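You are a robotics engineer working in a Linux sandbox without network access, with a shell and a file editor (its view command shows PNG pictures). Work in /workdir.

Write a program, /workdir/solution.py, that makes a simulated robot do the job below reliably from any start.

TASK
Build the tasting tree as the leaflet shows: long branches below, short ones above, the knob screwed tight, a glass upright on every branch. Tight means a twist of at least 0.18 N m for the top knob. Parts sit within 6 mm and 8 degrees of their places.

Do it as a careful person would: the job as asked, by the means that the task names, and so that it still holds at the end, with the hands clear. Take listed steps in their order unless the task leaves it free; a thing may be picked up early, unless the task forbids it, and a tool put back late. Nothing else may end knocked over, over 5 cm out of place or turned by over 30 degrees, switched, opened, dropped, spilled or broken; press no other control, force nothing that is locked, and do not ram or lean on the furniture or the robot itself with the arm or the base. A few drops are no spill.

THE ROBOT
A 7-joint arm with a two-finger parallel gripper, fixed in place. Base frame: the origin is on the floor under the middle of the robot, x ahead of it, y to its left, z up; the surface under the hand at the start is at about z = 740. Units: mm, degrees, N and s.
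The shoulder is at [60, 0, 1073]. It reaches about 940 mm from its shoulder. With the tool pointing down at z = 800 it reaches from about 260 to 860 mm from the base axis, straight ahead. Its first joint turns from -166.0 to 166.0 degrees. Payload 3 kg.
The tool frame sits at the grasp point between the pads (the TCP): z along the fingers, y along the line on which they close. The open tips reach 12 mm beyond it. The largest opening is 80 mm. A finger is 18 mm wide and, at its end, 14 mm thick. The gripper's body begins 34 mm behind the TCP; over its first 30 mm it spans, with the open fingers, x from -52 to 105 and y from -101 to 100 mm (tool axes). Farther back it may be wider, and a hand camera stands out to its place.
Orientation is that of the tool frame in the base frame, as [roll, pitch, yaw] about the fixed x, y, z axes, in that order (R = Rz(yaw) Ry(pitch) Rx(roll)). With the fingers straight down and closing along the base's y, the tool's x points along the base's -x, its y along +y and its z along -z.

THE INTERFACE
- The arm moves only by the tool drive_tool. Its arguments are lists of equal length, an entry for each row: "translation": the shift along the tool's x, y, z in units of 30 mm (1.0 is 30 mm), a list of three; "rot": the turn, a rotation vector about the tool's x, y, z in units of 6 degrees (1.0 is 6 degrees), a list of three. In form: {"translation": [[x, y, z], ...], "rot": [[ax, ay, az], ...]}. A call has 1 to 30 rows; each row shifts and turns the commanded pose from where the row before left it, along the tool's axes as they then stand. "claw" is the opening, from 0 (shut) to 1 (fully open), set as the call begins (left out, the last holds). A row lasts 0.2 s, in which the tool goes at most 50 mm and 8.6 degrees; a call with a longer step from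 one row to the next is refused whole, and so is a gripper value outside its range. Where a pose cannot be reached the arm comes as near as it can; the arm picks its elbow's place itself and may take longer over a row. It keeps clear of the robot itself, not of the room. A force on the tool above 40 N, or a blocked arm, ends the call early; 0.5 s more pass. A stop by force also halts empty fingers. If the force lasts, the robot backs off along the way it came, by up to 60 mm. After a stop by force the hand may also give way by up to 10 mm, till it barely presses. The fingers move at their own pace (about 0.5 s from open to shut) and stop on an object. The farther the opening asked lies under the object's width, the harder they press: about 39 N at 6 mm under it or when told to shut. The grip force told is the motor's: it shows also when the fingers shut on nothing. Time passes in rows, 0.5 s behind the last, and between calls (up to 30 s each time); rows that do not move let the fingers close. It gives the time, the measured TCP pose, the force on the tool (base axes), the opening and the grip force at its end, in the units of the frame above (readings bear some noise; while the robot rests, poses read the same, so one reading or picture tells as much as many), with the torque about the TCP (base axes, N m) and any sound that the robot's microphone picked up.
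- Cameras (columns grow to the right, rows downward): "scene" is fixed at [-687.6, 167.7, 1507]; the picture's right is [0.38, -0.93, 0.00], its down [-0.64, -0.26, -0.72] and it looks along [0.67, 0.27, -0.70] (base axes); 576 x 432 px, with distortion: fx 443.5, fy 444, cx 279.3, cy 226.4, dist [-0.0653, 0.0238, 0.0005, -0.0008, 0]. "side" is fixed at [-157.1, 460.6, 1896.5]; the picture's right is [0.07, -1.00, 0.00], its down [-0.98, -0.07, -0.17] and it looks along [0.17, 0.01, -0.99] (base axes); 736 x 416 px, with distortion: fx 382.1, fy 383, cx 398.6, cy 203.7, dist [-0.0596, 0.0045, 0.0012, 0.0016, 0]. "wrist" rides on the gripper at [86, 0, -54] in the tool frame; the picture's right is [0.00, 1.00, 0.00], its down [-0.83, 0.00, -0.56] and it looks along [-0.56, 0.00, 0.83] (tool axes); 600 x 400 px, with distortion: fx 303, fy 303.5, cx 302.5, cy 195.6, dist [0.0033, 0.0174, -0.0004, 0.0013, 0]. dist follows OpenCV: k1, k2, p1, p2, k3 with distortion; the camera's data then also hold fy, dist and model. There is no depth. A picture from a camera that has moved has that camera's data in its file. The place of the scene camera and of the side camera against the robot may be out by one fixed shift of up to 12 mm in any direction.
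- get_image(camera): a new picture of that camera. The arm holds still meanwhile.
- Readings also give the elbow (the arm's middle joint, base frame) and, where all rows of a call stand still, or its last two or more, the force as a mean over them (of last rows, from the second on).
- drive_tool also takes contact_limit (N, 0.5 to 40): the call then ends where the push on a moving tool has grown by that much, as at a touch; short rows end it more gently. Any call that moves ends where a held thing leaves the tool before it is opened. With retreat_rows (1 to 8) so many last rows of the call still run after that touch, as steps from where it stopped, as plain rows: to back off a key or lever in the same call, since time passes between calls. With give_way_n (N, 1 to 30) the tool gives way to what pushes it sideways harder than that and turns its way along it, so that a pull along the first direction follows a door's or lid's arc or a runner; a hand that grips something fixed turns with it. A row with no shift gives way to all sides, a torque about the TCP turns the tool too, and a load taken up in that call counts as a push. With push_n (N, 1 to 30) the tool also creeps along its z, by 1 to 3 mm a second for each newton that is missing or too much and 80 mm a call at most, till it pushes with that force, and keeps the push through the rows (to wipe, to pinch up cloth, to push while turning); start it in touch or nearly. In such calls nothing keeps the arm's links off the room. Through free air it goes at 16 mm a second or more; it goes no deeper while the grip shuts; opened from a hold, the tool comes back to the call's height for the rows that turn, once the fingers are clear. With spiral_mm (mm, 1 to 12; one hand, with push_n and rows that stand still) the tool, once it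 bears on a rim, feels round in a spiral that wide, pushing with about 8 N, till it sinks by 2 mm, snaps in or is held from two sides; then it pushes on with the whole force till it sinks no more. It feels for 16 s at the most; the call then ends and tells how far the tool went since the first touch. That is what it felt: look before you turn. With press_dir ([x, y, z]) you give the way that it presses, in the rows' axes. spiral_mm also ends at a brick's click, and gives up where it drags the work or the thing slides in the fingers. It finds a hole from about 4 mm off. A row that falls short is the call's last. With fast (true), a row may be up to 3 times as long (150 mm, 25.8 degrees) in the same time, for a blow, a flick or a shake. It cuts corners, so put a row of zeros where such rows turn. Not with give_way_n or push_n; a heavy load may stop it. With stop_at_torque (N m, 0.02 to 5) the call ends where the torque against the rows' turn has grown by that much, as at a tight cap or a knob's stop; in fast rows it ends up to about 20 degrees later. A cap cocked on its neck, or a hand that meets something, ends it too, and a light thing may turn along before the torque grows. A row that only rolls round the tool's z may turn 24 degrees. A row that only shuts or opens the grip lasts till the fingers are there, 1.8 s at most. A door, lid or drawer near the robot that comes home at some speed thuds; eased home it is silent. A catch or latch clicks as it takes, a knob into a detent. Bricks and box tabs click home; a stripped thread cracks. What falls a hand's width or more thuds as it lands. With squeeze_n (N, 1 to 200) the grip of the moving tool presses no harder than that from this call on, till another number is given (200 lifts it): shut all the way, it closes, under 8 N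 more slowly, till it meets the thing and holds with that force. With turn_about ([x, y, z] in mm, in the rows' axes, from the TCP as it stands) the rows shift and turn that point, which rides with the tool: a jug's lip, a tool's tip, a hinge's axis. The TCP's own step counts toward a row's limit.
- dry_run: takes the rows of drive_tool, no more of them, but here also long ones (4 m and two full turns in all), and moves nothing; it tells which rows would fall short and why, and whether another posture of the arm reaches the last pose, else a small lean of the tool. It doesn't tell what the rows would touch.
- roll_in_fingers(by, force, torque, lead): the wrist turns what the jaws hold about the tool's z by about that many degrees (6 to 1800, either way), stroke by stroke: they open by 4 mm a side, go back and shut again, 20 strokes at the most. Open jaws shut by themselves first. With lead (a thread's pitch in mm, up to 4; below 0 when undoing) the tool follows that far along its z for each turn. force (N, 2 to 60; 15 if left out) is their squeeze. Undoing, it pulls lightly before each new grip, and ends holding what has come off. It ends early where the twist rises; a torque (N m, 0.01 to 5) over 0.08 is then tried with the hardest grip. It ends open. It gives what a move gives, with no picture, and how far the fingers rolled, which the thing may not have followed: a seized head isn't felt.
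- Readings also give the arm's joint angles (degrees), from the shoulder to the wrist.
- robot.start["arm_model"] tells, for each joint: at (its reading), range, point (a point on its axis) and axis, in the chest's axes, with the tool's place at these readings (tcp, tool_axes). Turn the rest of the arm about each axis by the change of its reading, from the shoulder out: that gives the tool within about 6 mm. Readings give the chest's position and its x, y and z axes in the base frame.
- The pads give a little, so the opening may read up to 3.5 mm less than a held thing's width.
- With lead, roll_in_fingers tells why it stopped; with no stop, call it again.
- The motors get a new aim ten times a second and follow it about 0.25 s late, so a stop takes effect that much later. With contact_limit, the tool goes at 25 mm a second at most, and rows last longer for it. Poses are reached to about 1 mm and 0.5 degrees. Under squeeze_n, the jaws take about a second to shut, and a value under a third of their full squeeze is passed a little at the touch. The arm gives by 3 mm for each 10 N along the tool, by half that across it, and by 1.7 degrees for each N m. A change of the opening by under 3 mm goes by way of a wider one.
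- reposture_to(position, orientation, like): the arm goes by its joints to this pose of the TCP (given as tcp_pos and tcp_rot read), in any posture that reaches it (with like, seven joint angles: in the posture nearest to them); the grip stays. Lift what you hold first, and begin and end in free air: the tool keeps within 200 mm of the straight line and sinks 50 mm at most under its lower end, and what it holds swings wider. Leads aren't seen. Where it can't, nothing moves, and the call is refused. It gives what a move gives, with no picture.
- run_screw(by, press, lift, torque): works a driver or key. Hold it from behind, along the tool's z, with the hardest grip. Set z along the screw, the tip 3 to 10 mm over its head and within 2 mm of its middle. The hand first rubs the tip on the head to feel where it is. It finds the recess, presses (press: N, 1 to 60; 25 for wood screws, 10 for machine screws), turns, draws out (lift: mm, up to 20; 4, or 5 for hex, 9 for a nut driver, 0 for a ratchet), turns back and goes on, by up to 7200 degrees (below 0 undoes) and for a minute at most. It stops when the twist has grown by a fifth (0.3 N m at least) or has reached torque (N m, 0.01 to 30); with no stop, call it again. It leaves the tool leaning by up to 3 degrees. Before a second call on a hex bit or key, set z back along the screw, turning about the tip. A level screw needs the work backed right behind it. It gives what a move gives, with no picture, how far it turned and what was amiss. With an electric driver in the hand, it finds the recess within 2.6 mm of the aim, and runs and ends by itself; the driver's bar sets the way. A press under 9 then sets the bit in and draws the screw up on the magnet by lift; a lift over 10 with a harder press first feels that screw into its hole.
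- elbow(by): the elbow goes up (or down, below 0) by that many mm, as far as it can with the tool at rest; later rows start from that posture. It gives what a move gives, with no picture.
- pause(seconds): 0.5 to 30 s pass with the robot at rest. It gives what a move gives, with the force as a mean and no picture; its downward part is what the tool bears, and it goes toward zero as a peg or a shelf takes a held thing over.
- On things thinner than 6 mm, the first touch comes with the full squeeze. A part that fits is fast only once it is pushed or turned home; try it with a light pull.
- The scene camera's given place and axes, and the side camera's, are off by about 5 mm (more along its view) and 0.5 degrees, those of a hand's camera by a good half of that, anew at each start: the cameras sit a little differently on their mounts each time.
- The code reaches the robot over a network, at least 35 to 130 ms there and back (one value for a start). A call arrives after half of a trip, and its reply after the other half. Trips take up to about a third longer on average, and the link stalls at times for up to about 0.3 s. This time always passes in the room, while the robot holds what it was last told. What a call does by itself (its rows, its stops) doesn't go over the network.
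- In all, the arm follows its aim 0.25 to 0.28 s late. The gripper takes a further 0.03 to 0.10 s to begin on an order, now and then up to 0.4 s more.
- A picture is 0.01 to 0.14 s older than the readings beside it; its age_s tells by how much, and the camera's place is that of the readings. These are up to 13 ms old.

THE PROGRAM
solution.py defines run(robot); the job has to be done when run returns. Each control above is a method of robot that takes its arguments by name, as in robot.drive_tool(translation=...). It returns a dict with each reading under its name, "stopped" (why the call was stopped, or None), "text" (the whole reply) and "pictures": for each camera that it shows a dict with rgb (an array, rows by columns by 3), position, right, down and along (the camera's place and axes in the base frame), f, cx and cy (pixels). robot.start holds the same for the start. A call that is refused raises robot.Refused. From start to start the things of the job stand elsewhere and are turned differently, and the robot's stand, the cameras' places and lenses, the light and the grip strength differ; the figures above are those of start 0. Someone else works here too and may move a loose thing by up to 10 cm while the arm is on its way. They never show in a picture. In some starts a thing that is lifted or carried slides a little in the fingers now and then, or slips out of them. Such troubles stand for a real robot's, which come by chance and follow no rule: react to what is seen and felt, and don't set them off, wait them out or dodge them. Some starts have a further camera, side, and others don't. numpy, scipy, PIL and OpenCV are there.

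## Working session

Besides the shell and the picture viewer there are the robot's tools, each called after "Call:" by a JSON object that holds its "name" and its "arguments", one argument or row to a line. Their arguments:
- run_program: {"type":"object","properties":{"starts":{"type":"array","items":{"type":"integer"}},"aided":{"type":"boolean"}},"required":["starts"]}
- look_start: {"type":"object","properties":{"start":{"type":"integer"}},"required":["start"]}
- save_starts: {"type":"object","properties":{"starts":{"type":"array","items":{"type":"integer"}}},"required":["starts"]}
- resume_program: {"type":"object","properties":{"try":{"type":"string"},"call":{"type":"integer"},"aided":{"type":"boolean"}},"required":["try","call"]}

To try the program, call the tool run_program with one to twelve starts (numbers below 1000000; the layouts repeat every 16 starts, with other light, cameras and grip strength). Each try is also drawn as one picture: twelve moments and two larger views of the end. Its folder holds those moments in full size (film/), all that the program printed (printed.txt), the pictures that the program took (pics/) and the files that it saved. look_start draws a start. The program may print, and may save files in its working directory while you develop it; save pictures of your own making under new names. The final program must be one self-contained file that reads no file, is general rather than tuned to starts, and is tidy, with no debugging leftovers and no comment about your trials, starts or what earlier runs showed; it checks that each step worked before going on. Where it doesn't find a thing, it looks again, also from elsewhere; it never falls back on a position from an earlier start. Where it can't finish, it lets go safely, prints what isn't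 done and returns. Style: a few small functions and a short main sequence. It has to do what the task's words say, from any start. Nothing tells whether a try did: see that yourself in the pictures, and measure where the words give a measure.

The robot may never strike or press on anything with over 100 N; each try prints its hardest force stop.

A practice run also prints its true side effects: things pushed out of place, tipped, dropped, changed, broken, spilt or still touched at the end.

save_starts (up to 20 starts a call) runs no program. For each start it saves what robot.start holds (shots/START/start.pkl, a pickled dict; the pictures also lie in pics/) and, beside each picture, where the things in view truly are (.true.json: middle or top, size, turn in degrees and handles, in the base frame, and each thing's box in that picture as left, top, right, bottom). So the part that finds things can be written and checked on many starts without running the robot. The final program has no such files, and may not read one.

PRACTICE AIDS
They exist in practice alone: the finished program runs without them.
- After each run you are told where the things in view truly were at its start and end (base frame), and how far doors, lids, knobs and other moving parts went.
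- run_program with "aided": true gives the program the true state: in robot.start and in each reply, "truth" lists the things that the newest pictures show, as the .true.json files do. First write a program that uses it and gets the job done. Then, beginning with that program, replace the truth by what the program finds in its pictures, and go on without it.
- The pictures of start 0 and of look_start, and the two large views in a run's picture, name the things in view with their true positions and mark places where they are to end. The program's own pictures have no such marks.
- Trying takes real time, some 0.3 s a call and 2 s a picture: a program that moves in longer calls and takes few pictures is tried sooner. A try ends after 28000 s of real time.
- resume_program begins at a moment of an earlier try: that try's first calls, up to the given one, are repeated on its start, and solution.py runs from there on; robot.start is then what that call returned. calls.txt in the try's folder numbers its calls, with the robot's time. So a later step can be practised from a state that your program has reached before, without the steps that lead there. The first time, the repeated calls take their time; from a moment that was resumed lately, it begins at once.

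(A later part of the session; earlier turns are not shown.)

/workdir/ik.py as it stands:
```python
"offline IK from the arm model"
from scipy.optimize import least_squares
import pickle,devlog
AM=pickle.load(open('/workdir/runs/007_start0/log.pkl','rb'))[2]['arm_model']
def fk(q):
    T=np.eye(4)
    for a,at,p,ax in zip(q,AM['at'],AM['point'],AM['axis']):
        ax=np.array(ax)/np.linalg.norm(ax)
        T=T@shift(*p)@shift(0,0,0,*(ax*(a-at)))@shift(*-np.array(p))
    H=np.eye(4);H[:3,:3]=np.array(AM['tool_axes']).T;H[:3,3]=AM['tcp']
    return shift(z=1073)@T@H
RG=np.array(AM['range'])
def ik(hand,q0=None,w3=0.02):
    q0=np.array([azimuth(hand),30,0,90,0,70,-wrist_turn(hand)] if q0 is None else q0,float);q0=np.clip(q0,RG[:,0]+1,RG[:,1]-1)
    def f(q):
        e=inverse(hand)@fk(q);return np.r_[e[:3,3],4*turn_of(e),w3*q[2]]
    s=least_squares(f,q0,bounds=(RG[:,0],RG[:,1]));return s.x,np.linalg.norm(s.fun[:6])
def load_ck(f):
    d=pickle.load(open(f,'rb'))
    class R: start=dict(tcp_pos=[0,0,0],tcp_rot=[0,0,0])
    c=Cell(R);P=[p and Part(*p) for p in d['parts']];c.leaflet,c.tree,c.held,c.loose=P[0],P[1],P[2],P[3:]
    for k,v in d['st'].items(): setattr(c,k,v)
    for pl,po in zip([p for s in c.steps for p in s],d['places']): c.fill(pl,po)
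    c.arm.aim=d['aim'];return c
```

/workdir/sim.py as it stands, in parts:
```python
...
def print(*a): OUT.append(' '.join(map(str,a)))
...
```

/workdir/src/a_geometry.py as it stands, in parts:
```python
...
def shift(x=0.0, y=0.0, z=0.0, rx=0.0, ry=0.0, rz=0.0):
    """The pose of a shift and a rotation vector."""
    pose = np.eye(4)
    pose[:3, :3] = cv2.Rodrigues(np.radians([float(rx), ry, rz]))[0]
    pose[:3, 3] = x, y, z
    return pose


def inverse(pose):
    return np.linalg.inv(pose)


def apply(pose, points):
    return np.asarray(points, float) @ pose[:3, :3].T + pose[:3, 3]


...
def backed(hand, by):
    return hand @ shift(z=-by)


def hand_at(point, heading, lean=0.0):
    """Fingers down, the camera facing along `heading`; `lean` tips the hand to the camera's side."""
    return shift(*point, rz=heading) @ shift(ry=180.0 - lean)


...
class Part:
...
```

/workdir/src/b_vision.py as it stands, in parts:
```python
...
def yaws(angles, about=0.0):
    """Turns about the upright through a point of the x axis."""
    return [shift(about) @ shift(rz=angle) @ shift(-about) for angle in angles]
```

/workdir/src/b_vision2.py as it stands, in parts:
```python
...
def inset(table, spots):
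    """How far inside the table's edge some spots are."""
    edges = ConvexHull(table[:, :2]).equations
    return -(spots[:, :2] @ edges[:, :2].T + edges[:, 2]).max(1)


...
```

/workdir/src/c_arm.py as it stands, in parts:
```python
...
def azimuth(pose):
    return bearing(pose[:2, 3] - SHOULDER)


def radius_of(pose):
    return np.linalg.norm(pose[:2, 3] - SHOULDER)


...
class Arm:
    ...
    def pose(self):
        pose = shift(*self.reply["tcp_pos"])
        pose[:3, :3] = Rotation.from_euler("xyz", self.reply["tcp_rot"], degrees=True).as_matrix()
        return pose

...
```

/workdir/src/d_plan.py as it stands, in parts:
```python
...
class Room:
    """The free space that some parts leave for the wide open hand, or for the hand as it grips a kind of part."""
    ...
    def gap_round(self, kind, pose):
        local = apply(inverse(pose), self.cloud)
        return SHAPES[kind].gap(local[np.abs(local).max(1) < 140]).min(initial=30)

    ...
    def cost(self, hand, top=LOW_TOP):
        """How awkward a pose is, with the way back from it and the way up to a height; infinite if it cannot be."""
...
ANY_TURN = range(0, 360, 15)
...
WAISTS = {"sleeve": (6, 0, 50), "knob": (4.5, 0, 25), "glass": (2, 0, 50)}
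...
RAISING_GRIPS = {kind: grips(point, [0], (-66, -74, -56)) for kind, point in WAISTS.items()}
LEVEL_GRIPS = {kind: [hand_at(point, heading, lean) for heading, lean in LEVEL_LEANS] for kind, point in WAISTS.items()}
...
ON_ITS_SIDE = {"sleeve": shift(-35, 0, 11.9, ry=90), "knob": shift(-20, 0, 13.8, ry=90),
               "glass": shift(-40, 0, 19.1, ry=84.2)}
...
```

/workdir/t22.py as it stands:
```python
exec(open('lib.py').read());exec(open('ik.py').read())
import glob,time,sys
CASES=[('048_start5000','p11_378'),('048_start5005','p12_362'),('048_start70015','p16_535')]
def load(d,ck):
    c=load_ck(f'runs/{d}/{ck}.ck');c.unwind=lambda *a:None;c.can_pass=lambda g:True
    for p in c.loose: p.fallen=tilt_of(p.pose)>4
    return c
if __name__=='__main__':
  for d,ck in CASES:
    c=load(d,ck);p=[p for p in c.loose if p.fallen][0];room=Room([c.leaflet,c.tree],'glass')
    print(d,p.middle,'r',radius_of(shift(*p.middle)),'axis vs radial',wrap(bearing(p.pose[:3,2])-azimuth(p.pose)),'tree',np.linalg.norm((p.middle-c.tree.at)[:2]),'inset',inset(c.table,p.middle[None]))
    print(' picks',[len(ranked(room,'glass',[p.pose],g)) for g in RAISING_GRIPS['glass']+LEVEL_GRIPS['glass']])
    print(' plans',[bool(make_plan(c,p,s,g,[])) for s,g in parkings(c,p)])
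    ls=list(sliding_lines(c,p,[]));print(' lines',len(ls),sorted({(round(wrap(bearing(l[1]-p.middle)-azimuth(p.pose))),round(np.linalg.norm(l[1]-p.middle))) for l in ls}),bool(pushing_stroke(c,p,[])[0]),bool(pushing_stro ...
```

```bash
cd /workdir; cat src/a_geometry.py src/c_arm.py
```

```text
"""Builds the tasting tree in the leaflet's order, guided by the wrist camera.

Lengths are in mm, angles in degrees, and poses are 4 x 4 matrices in the base frame.
"""
import collections
import functools
import itertools
from typing import NamedTuple

import cv2
import numpy as np
from scipy.spatial import ConvexHull, Delaunay, KDTree
from scipy.spatial.transform import Rotation

TABLE_Z = 740.0
SHOULDER = np.array([60.0, 0.0])
SHOULDER_Z = 1073.0
CAMERA_AT = np.array([86.0, 0.0, -54.0])
CAMERA_LOOKS = np.array([-0.56, 0.0, 0.83])


class Trouble(Exception):
    """A step did not work out."""


class Impasse(Trouble):
    """No way was found to do a step."""


# ---------------------------------------------------------------- poses

def shift(x=0.0, y=0.0, z=0.0, rx=0.0, ry=0.0, rz=0.0):
    """The pose of a shift and a rotation vector."""
    pose = np.eye(4)
    pose[:3, :3] = cv2.Rodrigues(np.radians([float(rx), ry, rz]))[0]
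    pose[:3, 3] = x, y, z
    return pose


def inverse(pose):
    return np.linalg.inv(pose)


def apply(pose, points):
    return np.asarray(points, float) @ pose[:3, :3].T + pose[:3, 3]


def turn_of(pose):
    return Rotation.from_matrix(pose[:3, :3]).as_rotvec(degrees=True)


def bearing(vector):
    return np.degrees(np.arctan2(vector[1], vector[0]))


def wrap(angle, low=-180.0, period=360.0):
    return (angle - low) % period + low


def tilt_of(pose):
    return np.degrees(np.arccos(np.clip(pose[2, 2], -1, 1)))


def distance(a, b):
    return np.linalg.norm(a[:3, 3] - b[:3, 3])


def raised(pose, by):
    return shift(z=by) @ pose


def at_height(pose, z):
    return raised(pose, z - pose[2, 3])


def backed(hand, by):
    return hand @ shift(z=-by)


def hand_at(point, heading, lean=0.0):
    """Fingers down, the camera facing along `heading`; `lean` tips the hand to the camera's side."""
    return shift(*point, rz=heading) @ shift(ry=180.0 - lean)


def looking_at(point, heading, lean, away):
    """The hand's pose that puts a point in the middle of the wrist camera's picture."""
    return hand_at(point, heading, lean) @ shift(*-(CAMERA_AT + away * CAMERA_LOOKS))


# ---------------------------------------------------------------- shapes

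def line(a, b, step, least=3):
    """Points between two ends, with their direction."""
    length = np.linalg.norm(b - a)
    count = max(least, int(length / step))
    along = (np.arange(count) + 0.7) / (count + 0.4)
    return np.hstack([a + np.outer(along, b - a), np.tile((b - a) / length, (count, 1))])


def circle(x, radius, z):
    """Points round a level circle, with their direction."""
    a = np.linspace(0, 2 * np.pi, int(np.clip(2.4 * radius, 16, 96)), endpoint=False)
    return np.c_[x + radius * np.cos(a), radius * np.sin(a), z + 0 * a, -np.sin(a), np.cos(a), 0 * a]


def square(half, frame):
    corners = apply(frame, [[half, half, 0], [-half, half, 0], [-half, -half, 0], [half, -half, 0]])
    return np.vstack([line(corners[i - 1], corners[i], 2.0) for i in range(4)])


def crossed(enter, leave):
    """Whether rays that enter and leave a solid at these shares of their length pass through it."""
    return (leave > np.maximum(enter, 0) + 1e-6) & (enter < 1)


class Box:
    def __init__(self, xs, ys, zs, **turn):
        low, high = np.sort(np.array([xs, ys, zs], float), axis=1).T
        self.half = (high - low) / 2
        self.frame = shift(**turn) @ shift(*(high + low) / 2)
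        self.into = inverse(self.frame)
        self.corners = apply(self.frame, np.array(list(itertools.product((-1, 1), repeat=3))) * self.half)

    def edges(self):
        return np.vstack([line(self.corners[i], self.corners[i | bit], 3.0)
                          for i in range(8) for bit in (1, 2, 4) if not i & bit])

    def contour(self, eye):
        return np.empty((0, 6))

    def cloud(self):
        ticks = [np.linspace(-half, half, int(half / 4.5) + 2) for half in self.half]
        return apply(self.frame, list(itertools.product(*ticks)))

    def hides(self, points, eye, slack):
        start = apply(self.into, points)
        ray = apply(self.into, eye) - start + 1e-9
        a, b = (-self.half - slack - start) / ray, (self.half + slack - start) / ray
        return crossed(np.minimum(a, b).max(1), np.maximum(a, b).min(1))

    def gap(self, points):
        outside = np.abs(apply(self.into, points)) - self.half
        return np.linalg.norm(np.maximum(outside, 0), axis=1) + np.minimum(outside.max(1), 0)


class Round:
    """An upright cylinder or cone about a point of the x axis."""

    def __init__(self, radius, z0, z1, top=None, x=0.0):
        self.x, self.r0, self.r1, self.z0, self.z1 = x, radius, top or radius, z0, z1

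    def edges(self):
        return np.vstack([circle(self.x, self.r0, self.z0), circle(self.x, self.r1, self.z1)])

    def contour(self, eye):
        to_eye = eye[:2] - [self.x, 0]
        radius = self.r0 + (self.r1 - self.r0) * (eye[2] - self.z0) / (self.z1 - self.z0)
        if abs(radius) >= np.linalg.norm(to_eye):
            return np.empty((0, 6))
        spread = np.degrees(np.arccos(radius / np.linalg.norm(to_eye)))
        sides = [shift(self.x, rz=bearing(to_eye) + side * spread) for side in (-1, 1)]
        return np.vstack([line(*apply(side, [[self.r0, 0, self.z0], [self.r1, 0, self.z1]]), 3.0)
                          for side in sides])

    def cloud(self):
        levels = np.linspace(0, 1, int((self.z1 - self.z0) / 12) + 2)
        wall = [circle(self.x, self.r0 + t * (self.r1 - self.r0), self.z0 + t * (self.z1 - self.z0))
                for t in levels]
        lid = [circle(self.x, r, self.z1) for r in np.arange(self.r1 - 14, 0, -14)]
        return np.vstack(wall + lid)[::2, :3]

    def hides(self, points, eye, slack):
        start, ray = points - [self.x, 0, 0], eye - points + 1e-9
        radius = np.clip(self.r0 + (self.r1 - self.r0) * (points[:, 2] - self.z0) / (self.z1 - self.z0),
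                         self.r0, self.r1) if slack < 0 else self.r1
        a, b = (ray[:, :2] ** 2).sum(1), (start[:, :2] * ray[:, :2]).sum(1)
        root = np.sqrt(np.maximum(b * b - a * ((start[:, :2] ** 2).sum(1) - (radius + slack) ** 2), 0))
        low, high = (self.z0 - slack - start[:, 2]) / ray[:, 2], (self.z1 + slack - start[:, 2]) / ray[:, 2]
        return crossed(np.maximum((-b - root) / a, np.minimum(low, high)),
                       np.minimum((root - b) / a, np.maximum(low, high)))

    def gap(self, points):
        radial = np.hypot(points[:, 0] - self.x, points[:, 1]) - self.r1
        axial = np.maximum(self.z0 - points[:, 2], points[:, 2] - self.z1)
        return np.hypot(np.maximum(radial, 0), np.maximum(axial, 0)) + np.minimum(np.maximum(radial, axial), 0)


class Shape:
    """Solids, with marks (further edges that show on them) and bulk (further space to keep out of)."""

    def __init__(self, solids, marks=(), bulk=()):
        self.solids, self.marks, self.bulk = solids, list(marks), list(bulk)

    def edges(self):
        return np.vstack([solid.edges() for solid in self.solids] + self.marks)

    def cloud(self):
        return np.vstack([solid.cloud() for solid in self.solids + self.bulk])

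    def hides(self, points, eye, slack):
        return np.any([solid.hides(points, eye, slack) for solid in self.solids], axis=0)

    def outline(self, eye):
        """The edges in sight from a point of the shape's own frame."""
        edges = np.vstack([self.edges] + [solid.contour(eye) for solid in self.solids])
        return edges[~self.hides(edges[:, :3], eye, -0.25)]

    def gap(self, points):
        return np.min([solid.gap(points) for solid in self.solids], axis=0)


class Placed:
    """A shape at a pose, as one solid of a larger shape."""

    def __init__(self, shape, pose):
        self.shape, self.pose, self.into = shape, pose, inverse(pose)

    def edges(self):
        return np.empty((0, 6))

    def contour(self, eye):
        edges = self.shape.outline(apply(self.into, eye))
        return np.hstack([apply(self.pose, edges[:, :3]), edges[:, 3:] @ self.pose[:3, :3].T])

    def cloud(self):
        return apply(self.pose, self.shape.cloud)

    def hides(self, points, eye, slack):
        return self.shape.hides(apply(self.into, points), apply(self.into, eye), slack)

    def gap(self, points):
        return self.shape.gap(apply(self.into, points))


SOCKET_RADIUS = 21.0
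LOWER_HUB_TOP, UPPER_HUB_TOP, STUD_TOP = 69.0, 163.0, 174.0
PEG, DISH_FLOOR = 19.0, 3.0
DISH_AT = {"long branch": 84.0, "short branch": 55.0}


def sockets(z):
    return [square(4.1, shift(rz=90 * k) @ shift(SOCKET_RADIUS, 0, z)) for k in range(4)]


def branch(dish):
    """The origin is under the peg, and x points to the dish."""
    end, wide = dish - 24.9, (-3.9, 3.9)
    return Shape([Round(24.7, 0, 12.3, x=dish), Box((-3.7, end), wide, (19, 30)),
                  Box(wide, wide, (0, 19)), Box((end - 7.6, end), wide, (0, 19))], [circle(dish, 22.2, 12.3)])


SHAPES = {
    "foot": Shape([Round(74.8, 0, 14.2), Round(29.6, 45, LOWER_HUB_TOP), Round(2.7, UPPER_HUB_TOP, STUD_TOP),
                   Box((-3.65, 3.65), (-3.65, 3.65), (LOWER_HUB_TOP, UPPER_HUB_TOP), rz=45)],
                  sockets(LOWER_HUB_TOP)),
    "long branch": branch(DISH_AT["long branch"]),
    "short branch": branch(DISH_AT["short branch"]),
    "sleeve": Shape([Round(11.9, 0, 70)], [circle(0, 7.0, 70)]),
    "hub": Shape([Round(29.6, 0, 24)], sockets(24) + [square(4.1, shift(z=24))]),
    "knob": Shape([Round(10.4, 0, 16.3), Round(13.75, 16.3, 34.5)], bulk=[Round(4, 34.5, 40)]),
    "glass": Shape([Round(19.2, 0, 68.2, top=26.1)]),
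    "leaflet": Shape([Box((0, 297), (-210, 210), (-1, 1), ry=-60)],
                     bulk=[Box((0, 302), (-215, 215), (-5, 5), ry=-60)]),
}


def fingers(opening, shut=80.0):
    """The fingers at an opening, or the space that they sweep from there till they are shut on something."""
    return [Box(xs, (side * (min(opening, shut) / 2 + inner), side * (opening / 2 + outer)), zs) for side in (-1, 1)
            for xs, inner, outer, zs in (((-9, 9), 0, 15, (-8, 12)), ((-10.5, 10.5), 3, 27, (-34, -8)))]


class Part:
    def __init__(self, kind, pose, shape=None):
        self.kind, self.pose, self.shape = kind, pose, shape or SHAPES[kind]
        self.score, self.parked, self.fallen = 0.0, 0, False

    def copy(self, change=np.eye(4)):
        return Part(self.kind, self.pose @ change, self.shape)

    @property
    def at(self):
        return self.pose[:3, 3]

    @property
    def cloud(self):
        return apply(self.pose, self.shape.cloud)

    @property
    def middle(self):
        return self.cloud.mean(0)


# ---------------------------------------------------------------- the arm

GENTLE_SQUEEZE, FULL_SQUEEZE = 20, 200


def rows_between(poses):
    steps = [inverse(a) @ b for a, b in zip(poses, poses[1:])]
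    return {"translation": [(step[:3, 3] / 30).tolist() for step in steps],
            "rot": [(turn_of(step) / 6).tolist() for step in steps]}


def in_rows(poses):
    """The poses after the first, with more between them wherever a step is too long for a row."""
    rows = []
    for a, b in zip(poses, poses[1:]):
        step = np.r_[(inverse(a) @ b)[:3, 3], turn_of(inverse(a) @ b)]
        count = 1 + int(max(np.linalg.norm(step[:3]) / 49, np.linalg.norm(step[3:]) / 8.5))
        rows += [a @ shift(*step * k / count) for k in range(1, count + 1)]
    return rows


def heading_of(hand):
    return bearing(hand[:3, 1]) - 90


def azimuth(pose):
    return bearing(pose[:2, 3] - SHOULDER)


def radius_of(pose):
    return np.linalg.norm(pose[:2, 3] - SHOULDER)


def wrist_turn(hand):
    """The hand's heading against the direction from the shoulder, in the range that the wrist has there."""
    return wrap(heading_of(hand) - azimuth(hand), np.interp(azimuth(hand), (88, 110), (-134, -120)))


def glide(start, end, step, wrist=0.0, ease=True):
    """Poses on an arc round the shoulder, the wrist turning by about `wrist`."""
    swing = wrap(azimuth(end) - azimuth(start))
    spin = swing + wrist + wrap(heading_of(end) - heading_of(start) - swing - wrist)
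    tip = turn_of(inverse(start) @ shift(rz=-spin) @ end)
    radii, heights = np.array([radius_of(start), radius_of(end)]), np.array([start[2, 3], end[2, 3]])
    length = np.linalg.norm([np.radians(swing) * radii.max(), np.ptp(radii), np.ptp(heights)])
    pace = np.ones(int(np.ceil(max(length / step, np.hypot(spin, np.linalg.norm(tip)) / 7.5, 1))))
    if ease and len(pace) > 1:
        pace = np.r_[0.3, 0.7, pace[1:], 0.7, 0.3]
    poses = []
    for t in np.cumsum(pace) / pace.sum():
        pose = shift(rz=spin * t) @ start @ shift(0, 0, 0, *tip * t)
        pose[:3, 3] = apply(shift(*SHOULDER, rz=azimuth(start) + swing * t),
                            [radii @ [1 - t, t], 0, heights @ [1 - t, t]])
        poses.append(pose)
    return poses


class Arm:
    """Moves the hand to poses, keeping an estimate of the pose that the motors aim at."""

    def __init__(self, robot):
        self.robot = robot
        self.reply = robot.start
        self.aim = self.pose

    @property
    def pose(self):
        pose = shift(*self.reply["tcp_pos"])
        pose[:3, :3] = Rotation.from_euler("xyz", self.reply["tcp_rot"], degrees=True).as_matrix()
        return pose

    @property
    def opening(self):
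        return self.reply["gripper_width"]

    @property
    def force(self):
        return np.array(self.reply.get("mean force", self.reply["wrist_force"]), float)

    @property
    def wrist(self):
        """The wrist's turn as it stands, which may lie a little outside its usual range."""
        return wrap(wrist_turn(self.aim), -self.reply["joint angles"][6] - 180)

    def note(self, reply, trust=1.0):
        """Takes in a reply; `trust` is how far the aim's estimate follows the measured pose."""
        self.reply = reply
        error = inverse(self.aim) @ self.pose
        if reply["stopped"] or np.linalg.norm(error[:3, 3]) > 8:
            trust = 1.0
        self.aim = self.aim @ shift(*trust * error[:3, 3], *trust * turn_of(error))

    def follow(self, poses, trust=0.6, **options):
        """Runs through the poses; tells whether the hand got to the last without a stop."""
        while poses:
            poses = in_rows([self.aim] + poses)
            count = -(-len(poses) // ((len(poses) + 29) // 30))
            part, poses = poses[:count], poses[count:]
            reply = self.robot.drive_tool(**rows_between([self.aim] + part), **options)
            self.aim = part[-1]
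            self.note(reply, trust)
            if reply["stopped"] or distance(self.pose, part[-1]) > 12:
                return False
        return True

    def move(self, goal, step=40.0, still=0, **options):
        return self.follow(glide(self.aim, goal, step, ease=step > 10) + [goal] * still, **options)

    def rest(self, rows=3, trust=0.0, **options):
        return self.follow([self.aim] * rows, trust, **options)

    def shut(self, squeeze=FULL_SQUEEZE, trust=0.0):
        """Closes the fingers; from wide open they close gently, and only then press hard."""
        for force in sorted({GENTLE_SQUEEZE if self.opening > 40 else squeeze, squeeze}):
            self.rest(4, trust, claw=0.0, squeeze_n=force)

    def straighten(self, goal):
        """Goes by the joints to a pose in free air, in the posture that has the elbow on top."""
        angles = Rotation.from_matrix(goal[:3, :3]).as_euler("xyz", degrees=True).tolist()
        joints = [float(azimuth(goal)), 0, 0, 120, 0, 60, -float(wrist_turn(goal))]
        try:
            self.note(self.robot.reposture_to(position=goal[:3, 3].tolist(), orientation=angles, like=joints))
        except self.robot.Refused as reason:
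            print("The arm keeps its posture: %s." % reason)

    def can_pass(self, goals):
        """Whether the arm reaches these poses one after the other."""
        poses, turn = [self.aim], self.wrist
        for goal in goals:
            way = glide(poses[-1], goal, 40.0, wrist_turn(goal) - turn, ease=False)
            poses, turn = poses + way[::-1][::6][::-1], wrist_turn(goal)
        return "would fall short" not in self.robot.dry_run(**rows_between(poses))
```

```bash
cd /workdir; cat src/e_cell.py; cat t16.py; cat x_push.py; cat x_inj.py; cat lib.py; python t22.py
```

```text
# ---------------------------------------------------------------- the work place

SWEEPS = ((495, 0, -17), (600, 60, -25), (420, 170, -34))
SEATED = (1, 1, 1, 0.3, 1, 1)
KNOB_TRAVEL = 5.5


def legs(corners):
    return [pose for a, b in zip(corners, corners[1:]) for pose in glide(a, b, 30.0)]


class Cell:
    """The arm, and what is known of the things round it."""

    def __init__(self, robot):
        self.robot, self.arm = robot, Arm(robot)
        self.drift, self.mount, self.calibrated = np.eye(4), np.eye(4), False
        self.steps, self.tight = leaflet_steps(), False
        self.leaflet, self.tree, self.loose, self.table, self.doubted = None, None, [], None, None
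        self.held, self.grip, self.origin, self.unreached = None, None, None, []

    def places(self, filled):
        return [place for step in self.steps for place in step if (place.pose is not None) == filled]

    def due(self):
        """The empty places of the first step that is not done."""
        return next(filter(None, ([place for place in step if place.pose is None] for step in self.steps)), [])

    def missing(self):
        return (collections.Counter(place.kind for place in self.places(False))
                - collections.Counter(part.kind for part in self.loose))

    def others(self, part):
        return [other for other in self.loose if other is not part]

    def besides(self, *parts):
        return [part for part in [self.leaflet, self.tree, self.held] + self.loose if part and part not in parts]

    def fill(self, place, pose):
        place.pose = pose
        self.tree.shape = tree_shape([(place.kind, place.pose) for place in self.places(True)])

    # ------------------------------------------------------------ moving about

    def top(self):
        return self.tree.cloud[:, 2].max() if self.tree else TABLE_Z + 250

    def level(self):
        """The height of the hand at which it, and what it holds, pass over the tree."""
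        return self.top() + 25 + (self.grip[2, 3] if self.held else 15)

    def clears(self, hands, parts):
        """Whether the hand at these poses, and what it holds, keep well off the parts."""
        if self.leaflet is None:
            return True
        room = Room([part for part in parts if part])
        return all(room.gap(hand) > 10 and (
            not self.held or room.gap_round(self.held.kind, hand @ inverse(self.grip)) > 10) for hand in hands)

    def climb(self, hand, level):
        """Poses from the hand's up to a level: straight up, or partly aside where the reach ends."""
        if level < hand[2, 3] + 2:
            return [hand]
        top = at_height(hand, level)
        aside = [raised(hand, max(LOW_TOP - hand[2, 3], 2)), within_reach(top)]
        if distance(aside[1], top) > 10 and level > LOW_TOP + 20 and self.clears(legs(aside), [self.tree]):
            return [hand] + aside
        return [hand, top]

    def way_to(self, goal, turn):
        """Up, across where the leaflet lets the hand pass, and down; the wrist ends at the turn given."""
        step = HANDLING[self.held.kind].pace if self.held else 45.0
        for level in self.level() + np.arange(0, 200, 20):
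            up, down = (self.climb(pose, level) for pose in (self.arm.aim, goal))
            *across, end = glide(up[-1], down[-1], step, turn - self.arm.wrist)
            across = [within_reach(hand) for hand in across] + [end]
            if self.clears(across, [self.leaflet]):
                break
        return legs(up) + across + legs(down[::-1])

    def go(self, goal, turn, **options):
        self.arm.follow(self.way_to(goal, turn), **options)
        if self.arm.reply["stopped"]:
            raise Trouble("a move was stopped: %s" % self.arm.reply["stopped"])
        return distance(self.arm.pose, goal) < 8 and np.linalg.norm(turn_of(inverse(goal) @ self.arm.pose)) < 3

    def unwind(self, turn=45.0):
        """Brings the arm back to its plain posture, high over the table, if it has wandered from that."""
        if abs(self.arm.reply["joint angles"][2]) > 35:
            angle = min(azimuth(self.arm.aim), 100)
            rest = hand_at(apply(shift(*SHOULDER, rz=angle), [520, 0, TABLE_Z + 350]), angle + turn)
            if not self.go(rest, turn):
                self.arm.follow(legs(self.climb(self.arm.aim, rest[2, 3])))
            before = np.round(self.arm.reply["joint angles"]), self.arm.reply["clock"]  #dev
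            self.arm.straighten(rest)
            print("  unwind", *before, np.round(self.arm.reply["joint angles"]), self.arm.reply["clock"])  #dev

    def travel(self, goal, **options):
        """Goes to a pose over the top of things, in another posture if need be; tells whether the hand got there."""
        usual = wrist_turn(goal)
        if self.go(goal, usual, **options):
            return True
        for turn in [usual] + [other for other in (usual - 360, usual + 360) if -150 < other < 240]:
            print("  fell short", round(usual), round(turn), self.arm.reply["joint angles"])  #dev
            self.unwind(np.clip(turn, -90, 180))
            if self.go(goal, turn, **options):
                return True
        self.unreached.append(goal)
        return False

    def can_pass(self, goals):
        """Whether the arm reaches some poses, none of which lies over or under one that it has failed to reach."""
        return not any(distance(at_height(missed, goal[2, 3]), goal) < 15
                       and np.linalg.norm(turn_of(inverse(missed) @ goal)) < 6
                       for missed in self.unreached for goal in goals) and self.arm.can_pass(goals)

    # ------------------------------------------------------------ looking

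    def look(self):
        view = View(self.robot.get_image(camera="wrist")["pictures"]["wrist"], self.arm.pose, self.arm.opening)
        view.camera = self.drift @ view.stated @ self.mount
        if self.held:
            self.held.pose = view.hand @ inverse(self.grip)
        return view

    def look_from(self, hand, **options):
        """A picture from a pose, or from as near it as the reach, the tree and the leaflet allow."""
        for _ in range(20):
            if self.clears([within_reach(hand)], [self.leaflet, self.tree]):
                break
            hand = hand @ shift(*-15 * CAMERA_LOOKS)
        self.travel(within_reach(hand), **options)
        return self.look()

    def look_round(self, point):
        """Close pictures of a point from four sides."""
        outward = bearing(point[:2] - SHOULDER)
        return [self.look_from(looking_at(point, outward + heading, lean, 250), claw=1.0)
                for heading, lean in ((170, 0), (90, -25), (0, 0), (-80, -25))]

    def overview(self, radius, turn, lean):
        """Pictures from high above, along the table as far as it is seen to go."""
        fixed = [View(picture) for name, picture in self.robot.start["pictures"].items() if name != "wrist"]
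        angles, views = list(np.arange(-40.0, 111, 25)), []
        while True:
            top = table_top(fixed + views, 25.0)[:, :2] - SHOULDER
            spans = bearing(top[np.hypot(*top.T) < 750].T)
            over = [angle for angle in angles if spans.min() + 5 < angle < spans.max() - 5]
            if not over:
                return views
            now = azimuth(self.arm.pose)
            angle = min(over if views else (over[0], over[-1]), key=lambda angle: abs(angle - now))
            angles.remove(angle)
            point = apply(shift(*SHOULDER, rz=angle), [radius, 0, TABLE_Z + 445])
            views.append(self.look_from(hand_at(point, angle + turn, lean), claw=1.0))

    # ------------------------------------------------------------ taking stock

    def refit(self, part, views, span=6.0, play=ON_TABLE):
        """Takes a part's pose from pictures, if they show it near where it was."""
        trial, others = part.copy(), self.besides(part)
        turns = yaws(range(-12, 13, 3), DISH_AT[part.kind]) if part.kind in DISH_AT and span > 4 else yaws([0, -4, 4])
        scan(trial, views, others, mesh(span, 1.0), yaws([0]) if part.kind in ROUND or part.fallen else turns)
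        if not part.fallen:
            fit(trial, views, others, play)
        trace("refit", part, trial, views, others)  #dev
        if support(trial, views, others)[0] < SEEN:
            return False
        part.pose = trial.pose
        return True

    def check(self, place, views):
        """Records, and tells, whether the pictures show a part sitting in a place."""
        self.fill(place, None)
        seat = raised(self.tree.pose @ place.seat, 0.6 * KNOB_TRAVEL * (place.kind == "knob" and not self.tight))
        part = Part(place.kind, seat)
        if self.refit(part, views, 3.0, SEATED) and distance(part.pose, seat) < 4.5 and tilt_of(part.pose) < 5:
            self.fill(place, inverse(self.tree.pose) @ part.pose if place.kind in DISH_AT else place.seat)
        return place.pose is not None

    def calibrate(self, views):
        """Finds how the camera sits on the hand, from pictures of the bare foot from four sides."""
        equations = np.vstack([np.hstack([np.eye(3), -view.hand[:3, :3]]) for view in views] + [np.eye(6)[2:3]])
        offsets = np.concatenate([view.hand[:3, 3] - view.stated[:3, 3] for view in views] + [[0]])
        drift, foot = shift(*np.linalg.lstsq(equations, offsets, rcond=None)[0][:3]), self.tree.copy()
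        for view in views:
            view.camera = drift @ view.stated
        scan(foot, views, [], mesh(9, 1.5), yaws([0]))
        fit(foot, views, play=(5, 5, 3, 0, 0, 5), reaches=(8, 6, 4, 3, 2, 1.5, 1.5), mount_play=(3, 3, 5, .5, .5, .5))
        trace("calibrate", self.tree, foot, views, [])  #dev
        if min(support(foot, [view])[0] for view in views) < 0.55:
            raise Trouble("the foot did not stay in its place")
        self.drift, self.mount = drift, inverse(drift @ views[0].stated) @ views[0].camera
        self.tree.pose, self.calibrated = foot.pose, True

    def inspect(self):
        """Takes the tree's pose from close pictures, and checks its glasses and the places that are due."""
        views = self.look_round(np.r_[self.tree.at[:2], self.top() - 105])
        if not self.calibrated:
            self.calibrate(views)
        elif not self.refit(self.tree, views):
            raise Trouble("the tree did not stay in its place")
        for place in itertools.chain(*self.steps):
            if place in self.due() or place.kind == "glass" and place.pose is not None:
                self.check(place, views)
        return views

    def find_tree(self, views, grid):
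        """Tells whether the pictures show the foot, in its old place or anywhere else."""
        if self.places(True) and self.refit(self.tree, views):
            return True
        found = find_foot(self.tree or Part("foot", np.eye(4)), views, grid, [self.leaflet])
        if found and self.calibrated:
            found.pose[2, 3] = self.tree.at[2]
        self.tree = found or self.tree
        return found is not None

    def examine(self, spot):
        """Looks closely at a spot, and takes note of a missing part that lies there."""
        views = self.look_round(spot)
        others = [other for other in self.besides() if other is self.leaflet or np.linalg.norm(other.at - spot) < 280]
        kinds = set(self.missing()) | (set(DISH_AT) if set(DISH_AT) & set(self.missing()) else set())
        part = find_fallen(sorted(kinds), spot, self.tree.at[2], views, others)
        part and trace("fallen", Part(part.kind, shift(*spot)), part, views, others)  #dev
        if part and is_new(part, views, others):
            self.loose.append(part)

    def search_fallen(self, views):
        """Examines what stands out from the table and the tree, as long as parts are missing."""
        near = self.tree.at + mesh(150, 6.0)
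        points = np.vstack([table_top(views, 6.0) + [0, 0, z] for z in (10, 22)]
                           + [near + [0, 0, z] for z in range(34, 210, 12)])
        spots = red_spots(views, points, self.besides()) if "knob" in self.missing() else []
        for spot in spots + strange_spots(views, points, self.table, self.besides()):
            if self.missing():
                self.examine(spot)

    def survey(self):
        """Finds the leaflet, the tree and the loose parts, from other sides too if some are missing."""
        seen, close, self.loose = [], [], []
        for sweep in SWEEPS:
            views = self.overview(*sweep)
            seen += views
            self.leaflet, self.table, grid = find_leaflet(seen), table_top(seen, 20.0), table_top(seen, 3.0)
            if not close and self.find_tree(views, grid):
                close = self.inspect()
                for view in seen:
                    view.camera = self.drift @ view.stated @ self.mount
            if close:
                grid[:, 2] = self.table[:, 2] = self.tree.at[2]
                self.loose += [part for part in find_parts(self.missing(), views, grid, self.besides())
                               if not (self.doubted and np.linalg.norm(part.middle - self.doubted.middle) < 20)]
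                if self.missing() and sweep != SWEEPS[0]:
                    self.search_fallen(seen + close)
                if not self.missing():
                    return
        if not close:
            raise Trouble("the foot was not found")
exec(open('lib.py').read());exec(open('ik.py').read())
import time,sys,glob
rng=np.random.default_rng(0)
def feasible(c,part):
    return any(make_plan(c,part,seats,gr,[]) for seats,gr in parkings(c,part))
def sample_part(c,kind,mode,r):
    for _ in range(200):
        base=shift(*c.tree.at,rz=rng.uniform(0,360))@shift(r,rz=rng.uniform(0,360))
        pose=base@(ON_ITS_SIDE[kind] if mode=='lying' else shift(-0.6*DISH_AT.get(kind,0)))
        if Room([c.tree,c.leaflet]).gap_round(kind,pose)>1 and inset(c.table,base[None,:3,3])[0]>20:
            p=Part(kind,pose);p.fallen=mode=='lying';return p
if __name__=='__main__':
  for n,kind,mode in ((17,'glass','lying'),(9,'short branch','up'),(2,'long branch','up'),(4,'sleeve','lying'),(6,'knob','lying')):
    out=[]
    for r in (100,130,160,190,230):
        ok=tot=0
        for d in ('041_start61','037_start54','037_start55'):
            c=load_ck(glob.glob(f'runs/{d}/p{n}_*.ck')[0]);c.unwind=lambda *a:None;c.can_pass=lambda g:True
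            for _ in range(4):
                p=sample_part(c,kind,mode,r)
                if p: tot+=1;ok+=feasible(c,p)
        out.append(f'{r}:{ok}/{tot}')
    print(n,kind,mode,*out,flush=True)
import random
def state(cell): print('STATE',[(p.kind,round(tilt_of(p.pose)),p.cloud.mean(0)) for p in cell.loose if p.fallen],dict(cell.missing()),'real',round(time.time()-T0))
_sl=sliding_lines
def sliding_lines(cell,part,loose):
    L=list(_sl(cell,part,loose));random.shuffle(L);return L
def case(cell,kind):
    if kind in DISH_AT:
        for part in [p for p in cell.loose if p.kind==kind]:
            seats,gr=parkings(cell,part)[1];gr=list(gr);random.shuffle(gr)
            plan=make_plan(cell,part,seats,gr[:12],cell.others(part))
            if plan: print('grip',six(plan.grip));move_to(cell,part,seats[plan.index]@plan.turn,plan);return
        return
    for part in [p for p in cell.loose if p.kind==kind]:
        if park(cell,part): break
    else: print('no part');return
    fr=shift(*part.at,rz=random.uniform(0,360));h=part.shape.cloud[:,2].max()+(0 if kind=='knob' else 2)
    pts=apply(fr,[(-55,0,h),(0,0,h),(35,0,h)]);st=[hand_at(p,azimuth(part.pose)+45) for p in pts]
    push(cell,part,st,apply(fr,[h*.8,0,15]));state(cell)
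    for _ in range(2):
        for p in [p for p in cell.loose if p.fallen and p.kind==kind]:
            st,spot=pushing_stroke(cell,p,cell.others(p))
            if st:
                print('push rel',round(wrap(bearing(st[-1][:3,3]-st[0][:3,3])-bearing(p.pose[:3,2]))),'to',spot);push(cell,p,st,spot);state(cell)
    if cell.missing(): cell.survey();state(cell)
    stand_all_up(cell);state(cell)
def run(robot):
    robot=devlog.Rec(robot);cell=Cell(robot);random.seed(robot.start['pictures']['wrist']['f'])
    try: cell.survey()
    except Trouble: cell.survey()
    ks=['glass','sleeve','knob'];random.shuffle(ks)
    for kind in ['short branch','long branch']+ks:
        if time.time()-T0>900: break
        print('CASE',kind)
        try: case(cell,kind)
        except (Trouble,robot.Refused) as t:
            print('Setback',t);clear_hand(cell);cell.unwind()
            try: cell.survey()
            except Trouble: pass
    print('\n'*3000)
import random
_look_at_tree,_run=look_at_tree,run
TODO=[]
def look_at_tree(cell,hand):
    n=len(cell.places(True))
    if n not in TODO or time.time()-T0>2700: return _look_at_tree(cell,hand)
    TODO.remove(n);arm=cell.arm;room=Room([cell.leaflet])
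    sides=[within_reach(at_height(hand,cell.level())@shift(y=side)) for side in (-125,125)]
    goal=min(sides,key=lambda side:room.cost(side)+distance(side,arm.aim)/100)
    way=cell.way_to(goal,wrist_turn(goal));k=random.randrange(min(4,len(way)-1),len(way))
    arm.follow(way[:k+1])
    if not arm.reply['stopped']:
        t=arm.aim@shift(ry=random.uniform(-18,18))
        if cell.clears([t],cell.besides(cell.held)): arm.follow([t])
        print('DROP',cell.held.kind,arm.pose[:3,3],'from tree',round(np.linalg.norm((arm.pose[:3,3]-cell.tree.at)[:2])),'real',round(time.time()-T0))
        arm.rest(4,claw=min(1,HANDLING[cell.held.kind].opening/80+.1));cell.held=None
    raise Trouble('injected')
def run(robot):
    random.seed(robot.start['pictures']['wrist']['f'])
    TODO[:]=random.sample(range(11,19),3)+random.sample([0,1,2,3,7,8,9,10],1)+random.sample([4,5,6],1)
    print('TODO',TODO);_run(robot)
"dev: loads the sources as one module"
import glob as _g
for _f in sorted(_g.glob('/workdir/src/[a-y]_*.py')): exec(compile(open(_f).read(),_f,'exec'))
np.set_printoptions(precision=2,suppress=True,linewidth=170)
import devlog,json,pickle
from mont import mont
def pose_of(r):
    p=shift(*r['tcp_pos']);p[:3,:3]=Rotation.from_euler('xyz',r['tcp_rot'],degrees=True).as_matrix();return p
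def views_of(d,mount=np.eye(4),drift=(0,0,0),keep=lambda i,r:True):
    L=devlog.load(d);V=[];last=None
    for i,(n,k,r) in enumerate(L):
        if not isinstance(r,dict): continue
        if 'tcp_pos' in r: last=r
        if 'wrist' in (r.get('pictures') or {}) and keep(i,last):
            v=View(r['pictures']['wrist'],pose_of(last),last['gripper_width']);v.camera=shift(*drift)@v.stated@mount;v.call=i;v.truth=r.get('truth');V.append(v)
    return V,L
NAMES={'tree foot':'foot','trunk sleeve':'sleeve','upper hub':'hub','tasting glass':'glass'}
def truth_part(t):
    k=NAMES.get(t['name'],t['name']);c=t['centre'];p=shift(c[0],c[1],c[2]-t['size'][2]/2,rz=t['yaw'])
    if 'branch' in k: p=p@shift(-(t['size'][0]/2-3.7))
    return Part(k,p)
def draw(view,parts,Z=1,others=None,crop=False,size=400):
    im=(255*(view.lens['rgb'][:,:,::-1]/255.)**.7).astype(np.uint8);uv=[view.outline(p,parts if others is None else others)[1] for p in parts];uv=np.vstack(uv+[np.zeros((0,2))])
    if crop and len(uv):
        lo,hi=uv.min(0),uv.max(0);Z=size/((hi-lo).max()+24);m=(lo+hi)/2;A=np.array([[Z,0,size/2-Z*m[0]],[0,Z,size/2-Z*m[1]]]);sz=(size,size)
    elif crop: return np.zeros((size,size,3),np.uint8)
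    else: A=np.array([[Z,0,0],[0,Z,0.]]);sz=(int(im.shape[1]*Z),int(im.shape[0]*Z))
    im=cv2.warpAffine(im,A,sz,flags=cv2.INTER_CUBIC)
    for u in uv: cv2.circle(im,tuple(np.round((A@np.r_[u,1])*16).astype(int).tolist()),12 if Z>1.2 else 6,(255,0,255),-1,cv2.LINE_AA,4)
    return im
def survey_dir(s): return f'/workdir/runs/00{7 if s<8 else 8}_start{s}'
048_start5000 [233.08 743.47 762.84] r 763.3535339774136 axis vs radial 83.89997500958259 tree 207.8176262642545 inset [231.14]
 picks [0, 0, 0, 0, 0, 0, 0, 0, 0, 0, 0, 0]
 plans [False, False]
 lines 9 [(-126, 50), (-126, 100), (-96, 100)] False False
048_start5005 [299.33 473.45 764.07] r 530.5045255562017 axis vs radial 132.94623970004568 tree 138.2901688142679 inset [113.45]
 picks [0, 0, 0, 0, 0, 0, 0, 0, 0, 0, 0, 0]
 plans [False, False]
 lines 9 [(-77, 50), (-77, 100), (-47, 100)] False False
048_start70015 [472.58 717.75 763.37] r 827.8836650798025 axis vs radial -56.90812066927394 tree 232.741438726801 inset [166.33]
 picks [0, 0, 0, 0, 0, 0, 0, 0, 0, 0, 0, 0]
 plans [False, False]
 lines 9 [(-147, 50), (-147, 100), (-117, 100)] False False
```

```bash
cd /workdir; cp -r src src_old11; cat > t23.py <<'EOF'
exec(open('t22.py').read().split("if __name__")[0])
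import pickle,os
rng=np.random.default_rng(1)
def samples(c,n):
    room=Room([c.tree,c.leaflet]);out=[]
    while len(out)<n:
        base=shift(*c.tree.at,rz=rng.uniform(0,360))@shift(rng.uniform(100,260),rz=rng.uniform(0,360))
        ok=lambda b:room.gap_round('glass',b@ON_ITS_SIDE['glass'])>0
        if not ok(base) or apply(inverse(c.leaflet.pose),base[:3,3])[0]>0 and abs(apply(inverse(c.leaflet.pose),base[:3,3])[1])<215: continue
        s=rng.choice([-1,1]);hit=False
        for k in range(int(rng.exponential(60))):
            nb=base@shift(-230,rz=s*0.4)@shift(230)
            if not ok(nb): hit=True;break
            base=nb
        if inset(c.table,base[None,:3,3])[0]<10: continue
        p=Part('glass',base@ON_ITS_SIDE['glass']);p.fallen=True;p.hit=hit;out.append(p)
    return out
def about(point,grip,**turn): return shift(*point,**turn)@shift(*-np.array(point,float))@grip
W=WAISTS['glass']
SETS={'raise':RAISING_GRIPS['glass'],'level':LEVEL_GRIPS['glass'][:9],
 'end':[hand_at((20,0,34),0,-90)@shift(rz=s) for s in (90,-90)],
 'obl':[about(W,g,rx=a) for a in (20,-20) for g in LEVEL_GRIPS['glass'][:9]],
 'roll':[backed(g,6) for g in LEVEL_GRIPS['glass'][:9]]}
def feas(c,p):
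    room=Room([c.leaflet,c.tree],'glass');wide=Room([c.leaflet,c.tree])
    return {k:any((wide if k in('end','obl') else room).cost(p.pose@t@g)<np.inf for g in G for t in yaws(ANY_TURN)) for k,G in SETS.items()}
def cells(n=12):
    for d in sorted(glob.glob('runs/048_*')+glob.glob('runs/046_*'))[:n]:
        f=sorted(glob.glob(d+'/p1[1-8]_*.ck'));f=f[rng.integers(len(f))]
        yield load(d[5:],os.path.basename(f)[:-3])
if __name__=='__main__':
    for d,ck in CASES:
        c=load(d,ck);p=[p for p in c.loose if p.fallen][0];print(d,feas(c,p))
    R=[]
    for c in cells(24):
        for p in samples(c,10):
            f=feas(c,p);R.append(f)
            if not(f['raise'] or f['level'] or f['end']): print(p.hit,round(radius_of(shift(*p.middle))),'az',round(azimuth(p.pose)),'tree',round(np.linalg.norm((p.middle-c.tree.at)[:2])),'leaf',apply(inverse(c.leaflet.pose),p.middle)[:2],[k for k in f if f[k]],flush=True)
    acc=np.zeros(len(R),bool)
    for k in SETS: acc|=np.array([f[k] for f in R]);print(k,acc.mean())
EOF
time python t23.py
```

```text
048_start5000 {'raise': False, 'level': False, 'end': True, 'obl': False, 'roll': False}
048_start5005 {'raise': False, 'level': False, 'end': True, 'obl': False, 'roll': False}
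048_start70015 {'raise': False, 'level': False, 'end': False, 'obl': False, 'roll': False}
False 570 az 66 tree 134 leaf [-333.33 -283.01] []
False 620 az 63 tree 146 leaf [-280.43 -291.65] []
True 464 az 86 tree 111 leaf [-362.67  -48.89] []
False 882 az 70 tree 363 leaf [ -19.23 -356.23] []
False 488 az 87 tree 143 leaf [-334.54   -7.73] ['roll']
True 429 az 81 tree 101 leaf [-293.89    6.39] []
False 663 az 83 tree 161 leaf [-56.29  21.95] []
True 433 az 92 tree 119 leaf [-289.63  155.17] []
True 582 az 89 tree 101 leaf [-136.81  131.94] []
False 348 az 91 tree 158 leaf [-368.37   87.78] []
True 695 az 80 tree 192 leaf [-23.15  29.27] []
True 618 az 81 tree 119 leaf [-134.96   60.47] []
True 666 az 58 tree 144 leaf [-207.89 -188.81] []
True 711 az 86 tree 151 leaf [-42.04  49.53] []
True 683 az 80 tree 117 leaf [-75.12  32.7 ] []
True 682 az 65 tree 121 leaf [-178.07 -175.4 ] []
False 559 az 84 tree 125 leaf [-301.79   67.66] ['obl']
False 840 az 68 tree 225 leaf [ -72.03 -186.68] []
True 694 az 69 tree 106 leaf [-212.17 -145.29] []
False 868 az 61 tree 307 leaf [ -99.35 -314.25] []
False 624 az 81 tree 113 leaf [-133.55  -14.63] []
False 405 az 94 tree 152 leaf [-351.1    96.16] []
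False 544 az 86 tree 126 leaf [-248.28  127.46] []
True 688 az 84 tree 109 leaf [-107.06   94.42] []
True 697 az 64 tree 102 leaf [-143.39  -74.98] []
True 768 az 80 tree 153 leaf [-34.27  44.31] []
False 637 az 84 tree 138 leaf [-252.48   46.78] []
True 880 az 71 tree 204 leaf [ -44.01 -151.69] []
False 712 az 82 tree 120 leaf [-180.17   14.58] []
False 759 az 58 tree 158 leaf [-212.47 -246.48] []
True 825 az 68 tree 150 leaf [-101.28 -152.12] []
False 636 az 59 tree 127 leaf [-320.52 -188.27] []
True 669 az 100 tree 103 leaf [-102.71    2.82] []
False 708 az 106 tree 179 leaf [-86.77  96.17] ['obl', 'roll']
False 699 az 88 tree 136 leaf [-61.81 -88.54] []
True 647 az 89 tree 101 leaf [-64.87  69.95] []
False 708 az 46 tree 119 leaf [-138.75  -27.25] []
True 709 az 46 tree 119 leaf [-137.87  -22.92] []
True 525 az 32 tree 110 leaf [-327.18  -86.71] []
True 479 az 36 tree 124 leaf [-369.15  -52.75] []
True 530 az 81 tree 101 leaf [-304.67 -115.23] []
False 766 az 85 tree 153 leaf [-60.02 -50.  ] []
True 794 az 97 tree 235 leaf [-36.91  79.48] ['roll']
False 703 az 76 tree 132 leaf [-143.69 -191.86] []
False 706 az 88 tree 127 leaf [-119.77   10.28] []
True 672 az 96 tree 121 leaf [-80.87 108.87] []
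True 396 az 86 tree 158 leaf [-355.23   66.01] ['obl']
False 660 az 87 tree 121 leaf [-91.97  20.74] []
True 662 az 89 tree 111 leaf [-89.13  55.36] []
True 525 az 77 tree 117 leaf [-361.81  -69.66] []
True 456 az 71 tree 122 leaf [-343.3   -43.04] []
True 611 az 85 tree 111 leaf [-88.58 102.44] []
True 677 az 79 tree 136 leaf [-25.54  79.82] []
True 550 az 65 tree 102 leaf [-218.01  -58.63] []
True 592 az 19 tree 152 leaf [-153.64 -127.05] ['obl']
True 503 az 26 tree 100 leaf [-232.04  -74.91] []
False 392 az 40 tree 137 leaf [-333.76   12.85] ['obl']
False 455 az 44 tree 119 leaf [-276.83  106.4 ] []
True 537 az 62 tree 123 leaf [-295.81  -33.93] []
True 745 az 74 tree 120 leaf [-75.71 -39.58] []
True 516 az 76 tree 113 leaf [-286.12   59.35] []
False 782 az 67 tree 169 leaf [-57.57 -98.22] []
False 781 az 86 tree 151 leaf [-46.5  224.25] []
False 809 az 79 tree 177 leaf [-56.81  95.03] []
False 789 az 81 tree 152 leaf [-68.7  122.21] []
True 682 az 75 tree 155 leaf [-103.44   88.81] ['obl']
False 783 az 68 tree 144 leaf [-138.24 -134.34] []
True 668 az 80 tree 113 leaf [-219.28   40.  ] []
True 700 az 81 tree 104 leaf [-190.97   10.15] []
False 667 az 80 tree 140 leaf [-218.01   68.25] ['obl']
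True 706 az 97 tree 134 leaf [-65.63  -4.35] []
False 421 az 94 tree 152 leaf [-345.03  -56.65] []
True 458 az 107 tree 141 leaf [-323.52   10.63] []
True 505 az 100 tree 102 leaf [-276.12   15.4 ] []
True 608 az 83 tree 108 leaf [-152.37 -144.08] []
False 635 az 74 tree 119 leaf [-90.85 -18.09] []
True 704 az 95 tree 207 leaf [-22.86 219.67] ['obl']
True 469 az 75 tree 100 leaf [-252.56   19.93] []
True 541 az 69 tree 125 leaf [-194.22  -49.04] []
raise 0.3541666666666667
level 0.5208333333333334
end 0.6708333333333333
obl 0.7041666666666667
roll 0.7125
real	0m38.498s
user	0m37.603s
sys	0m0.178s
```

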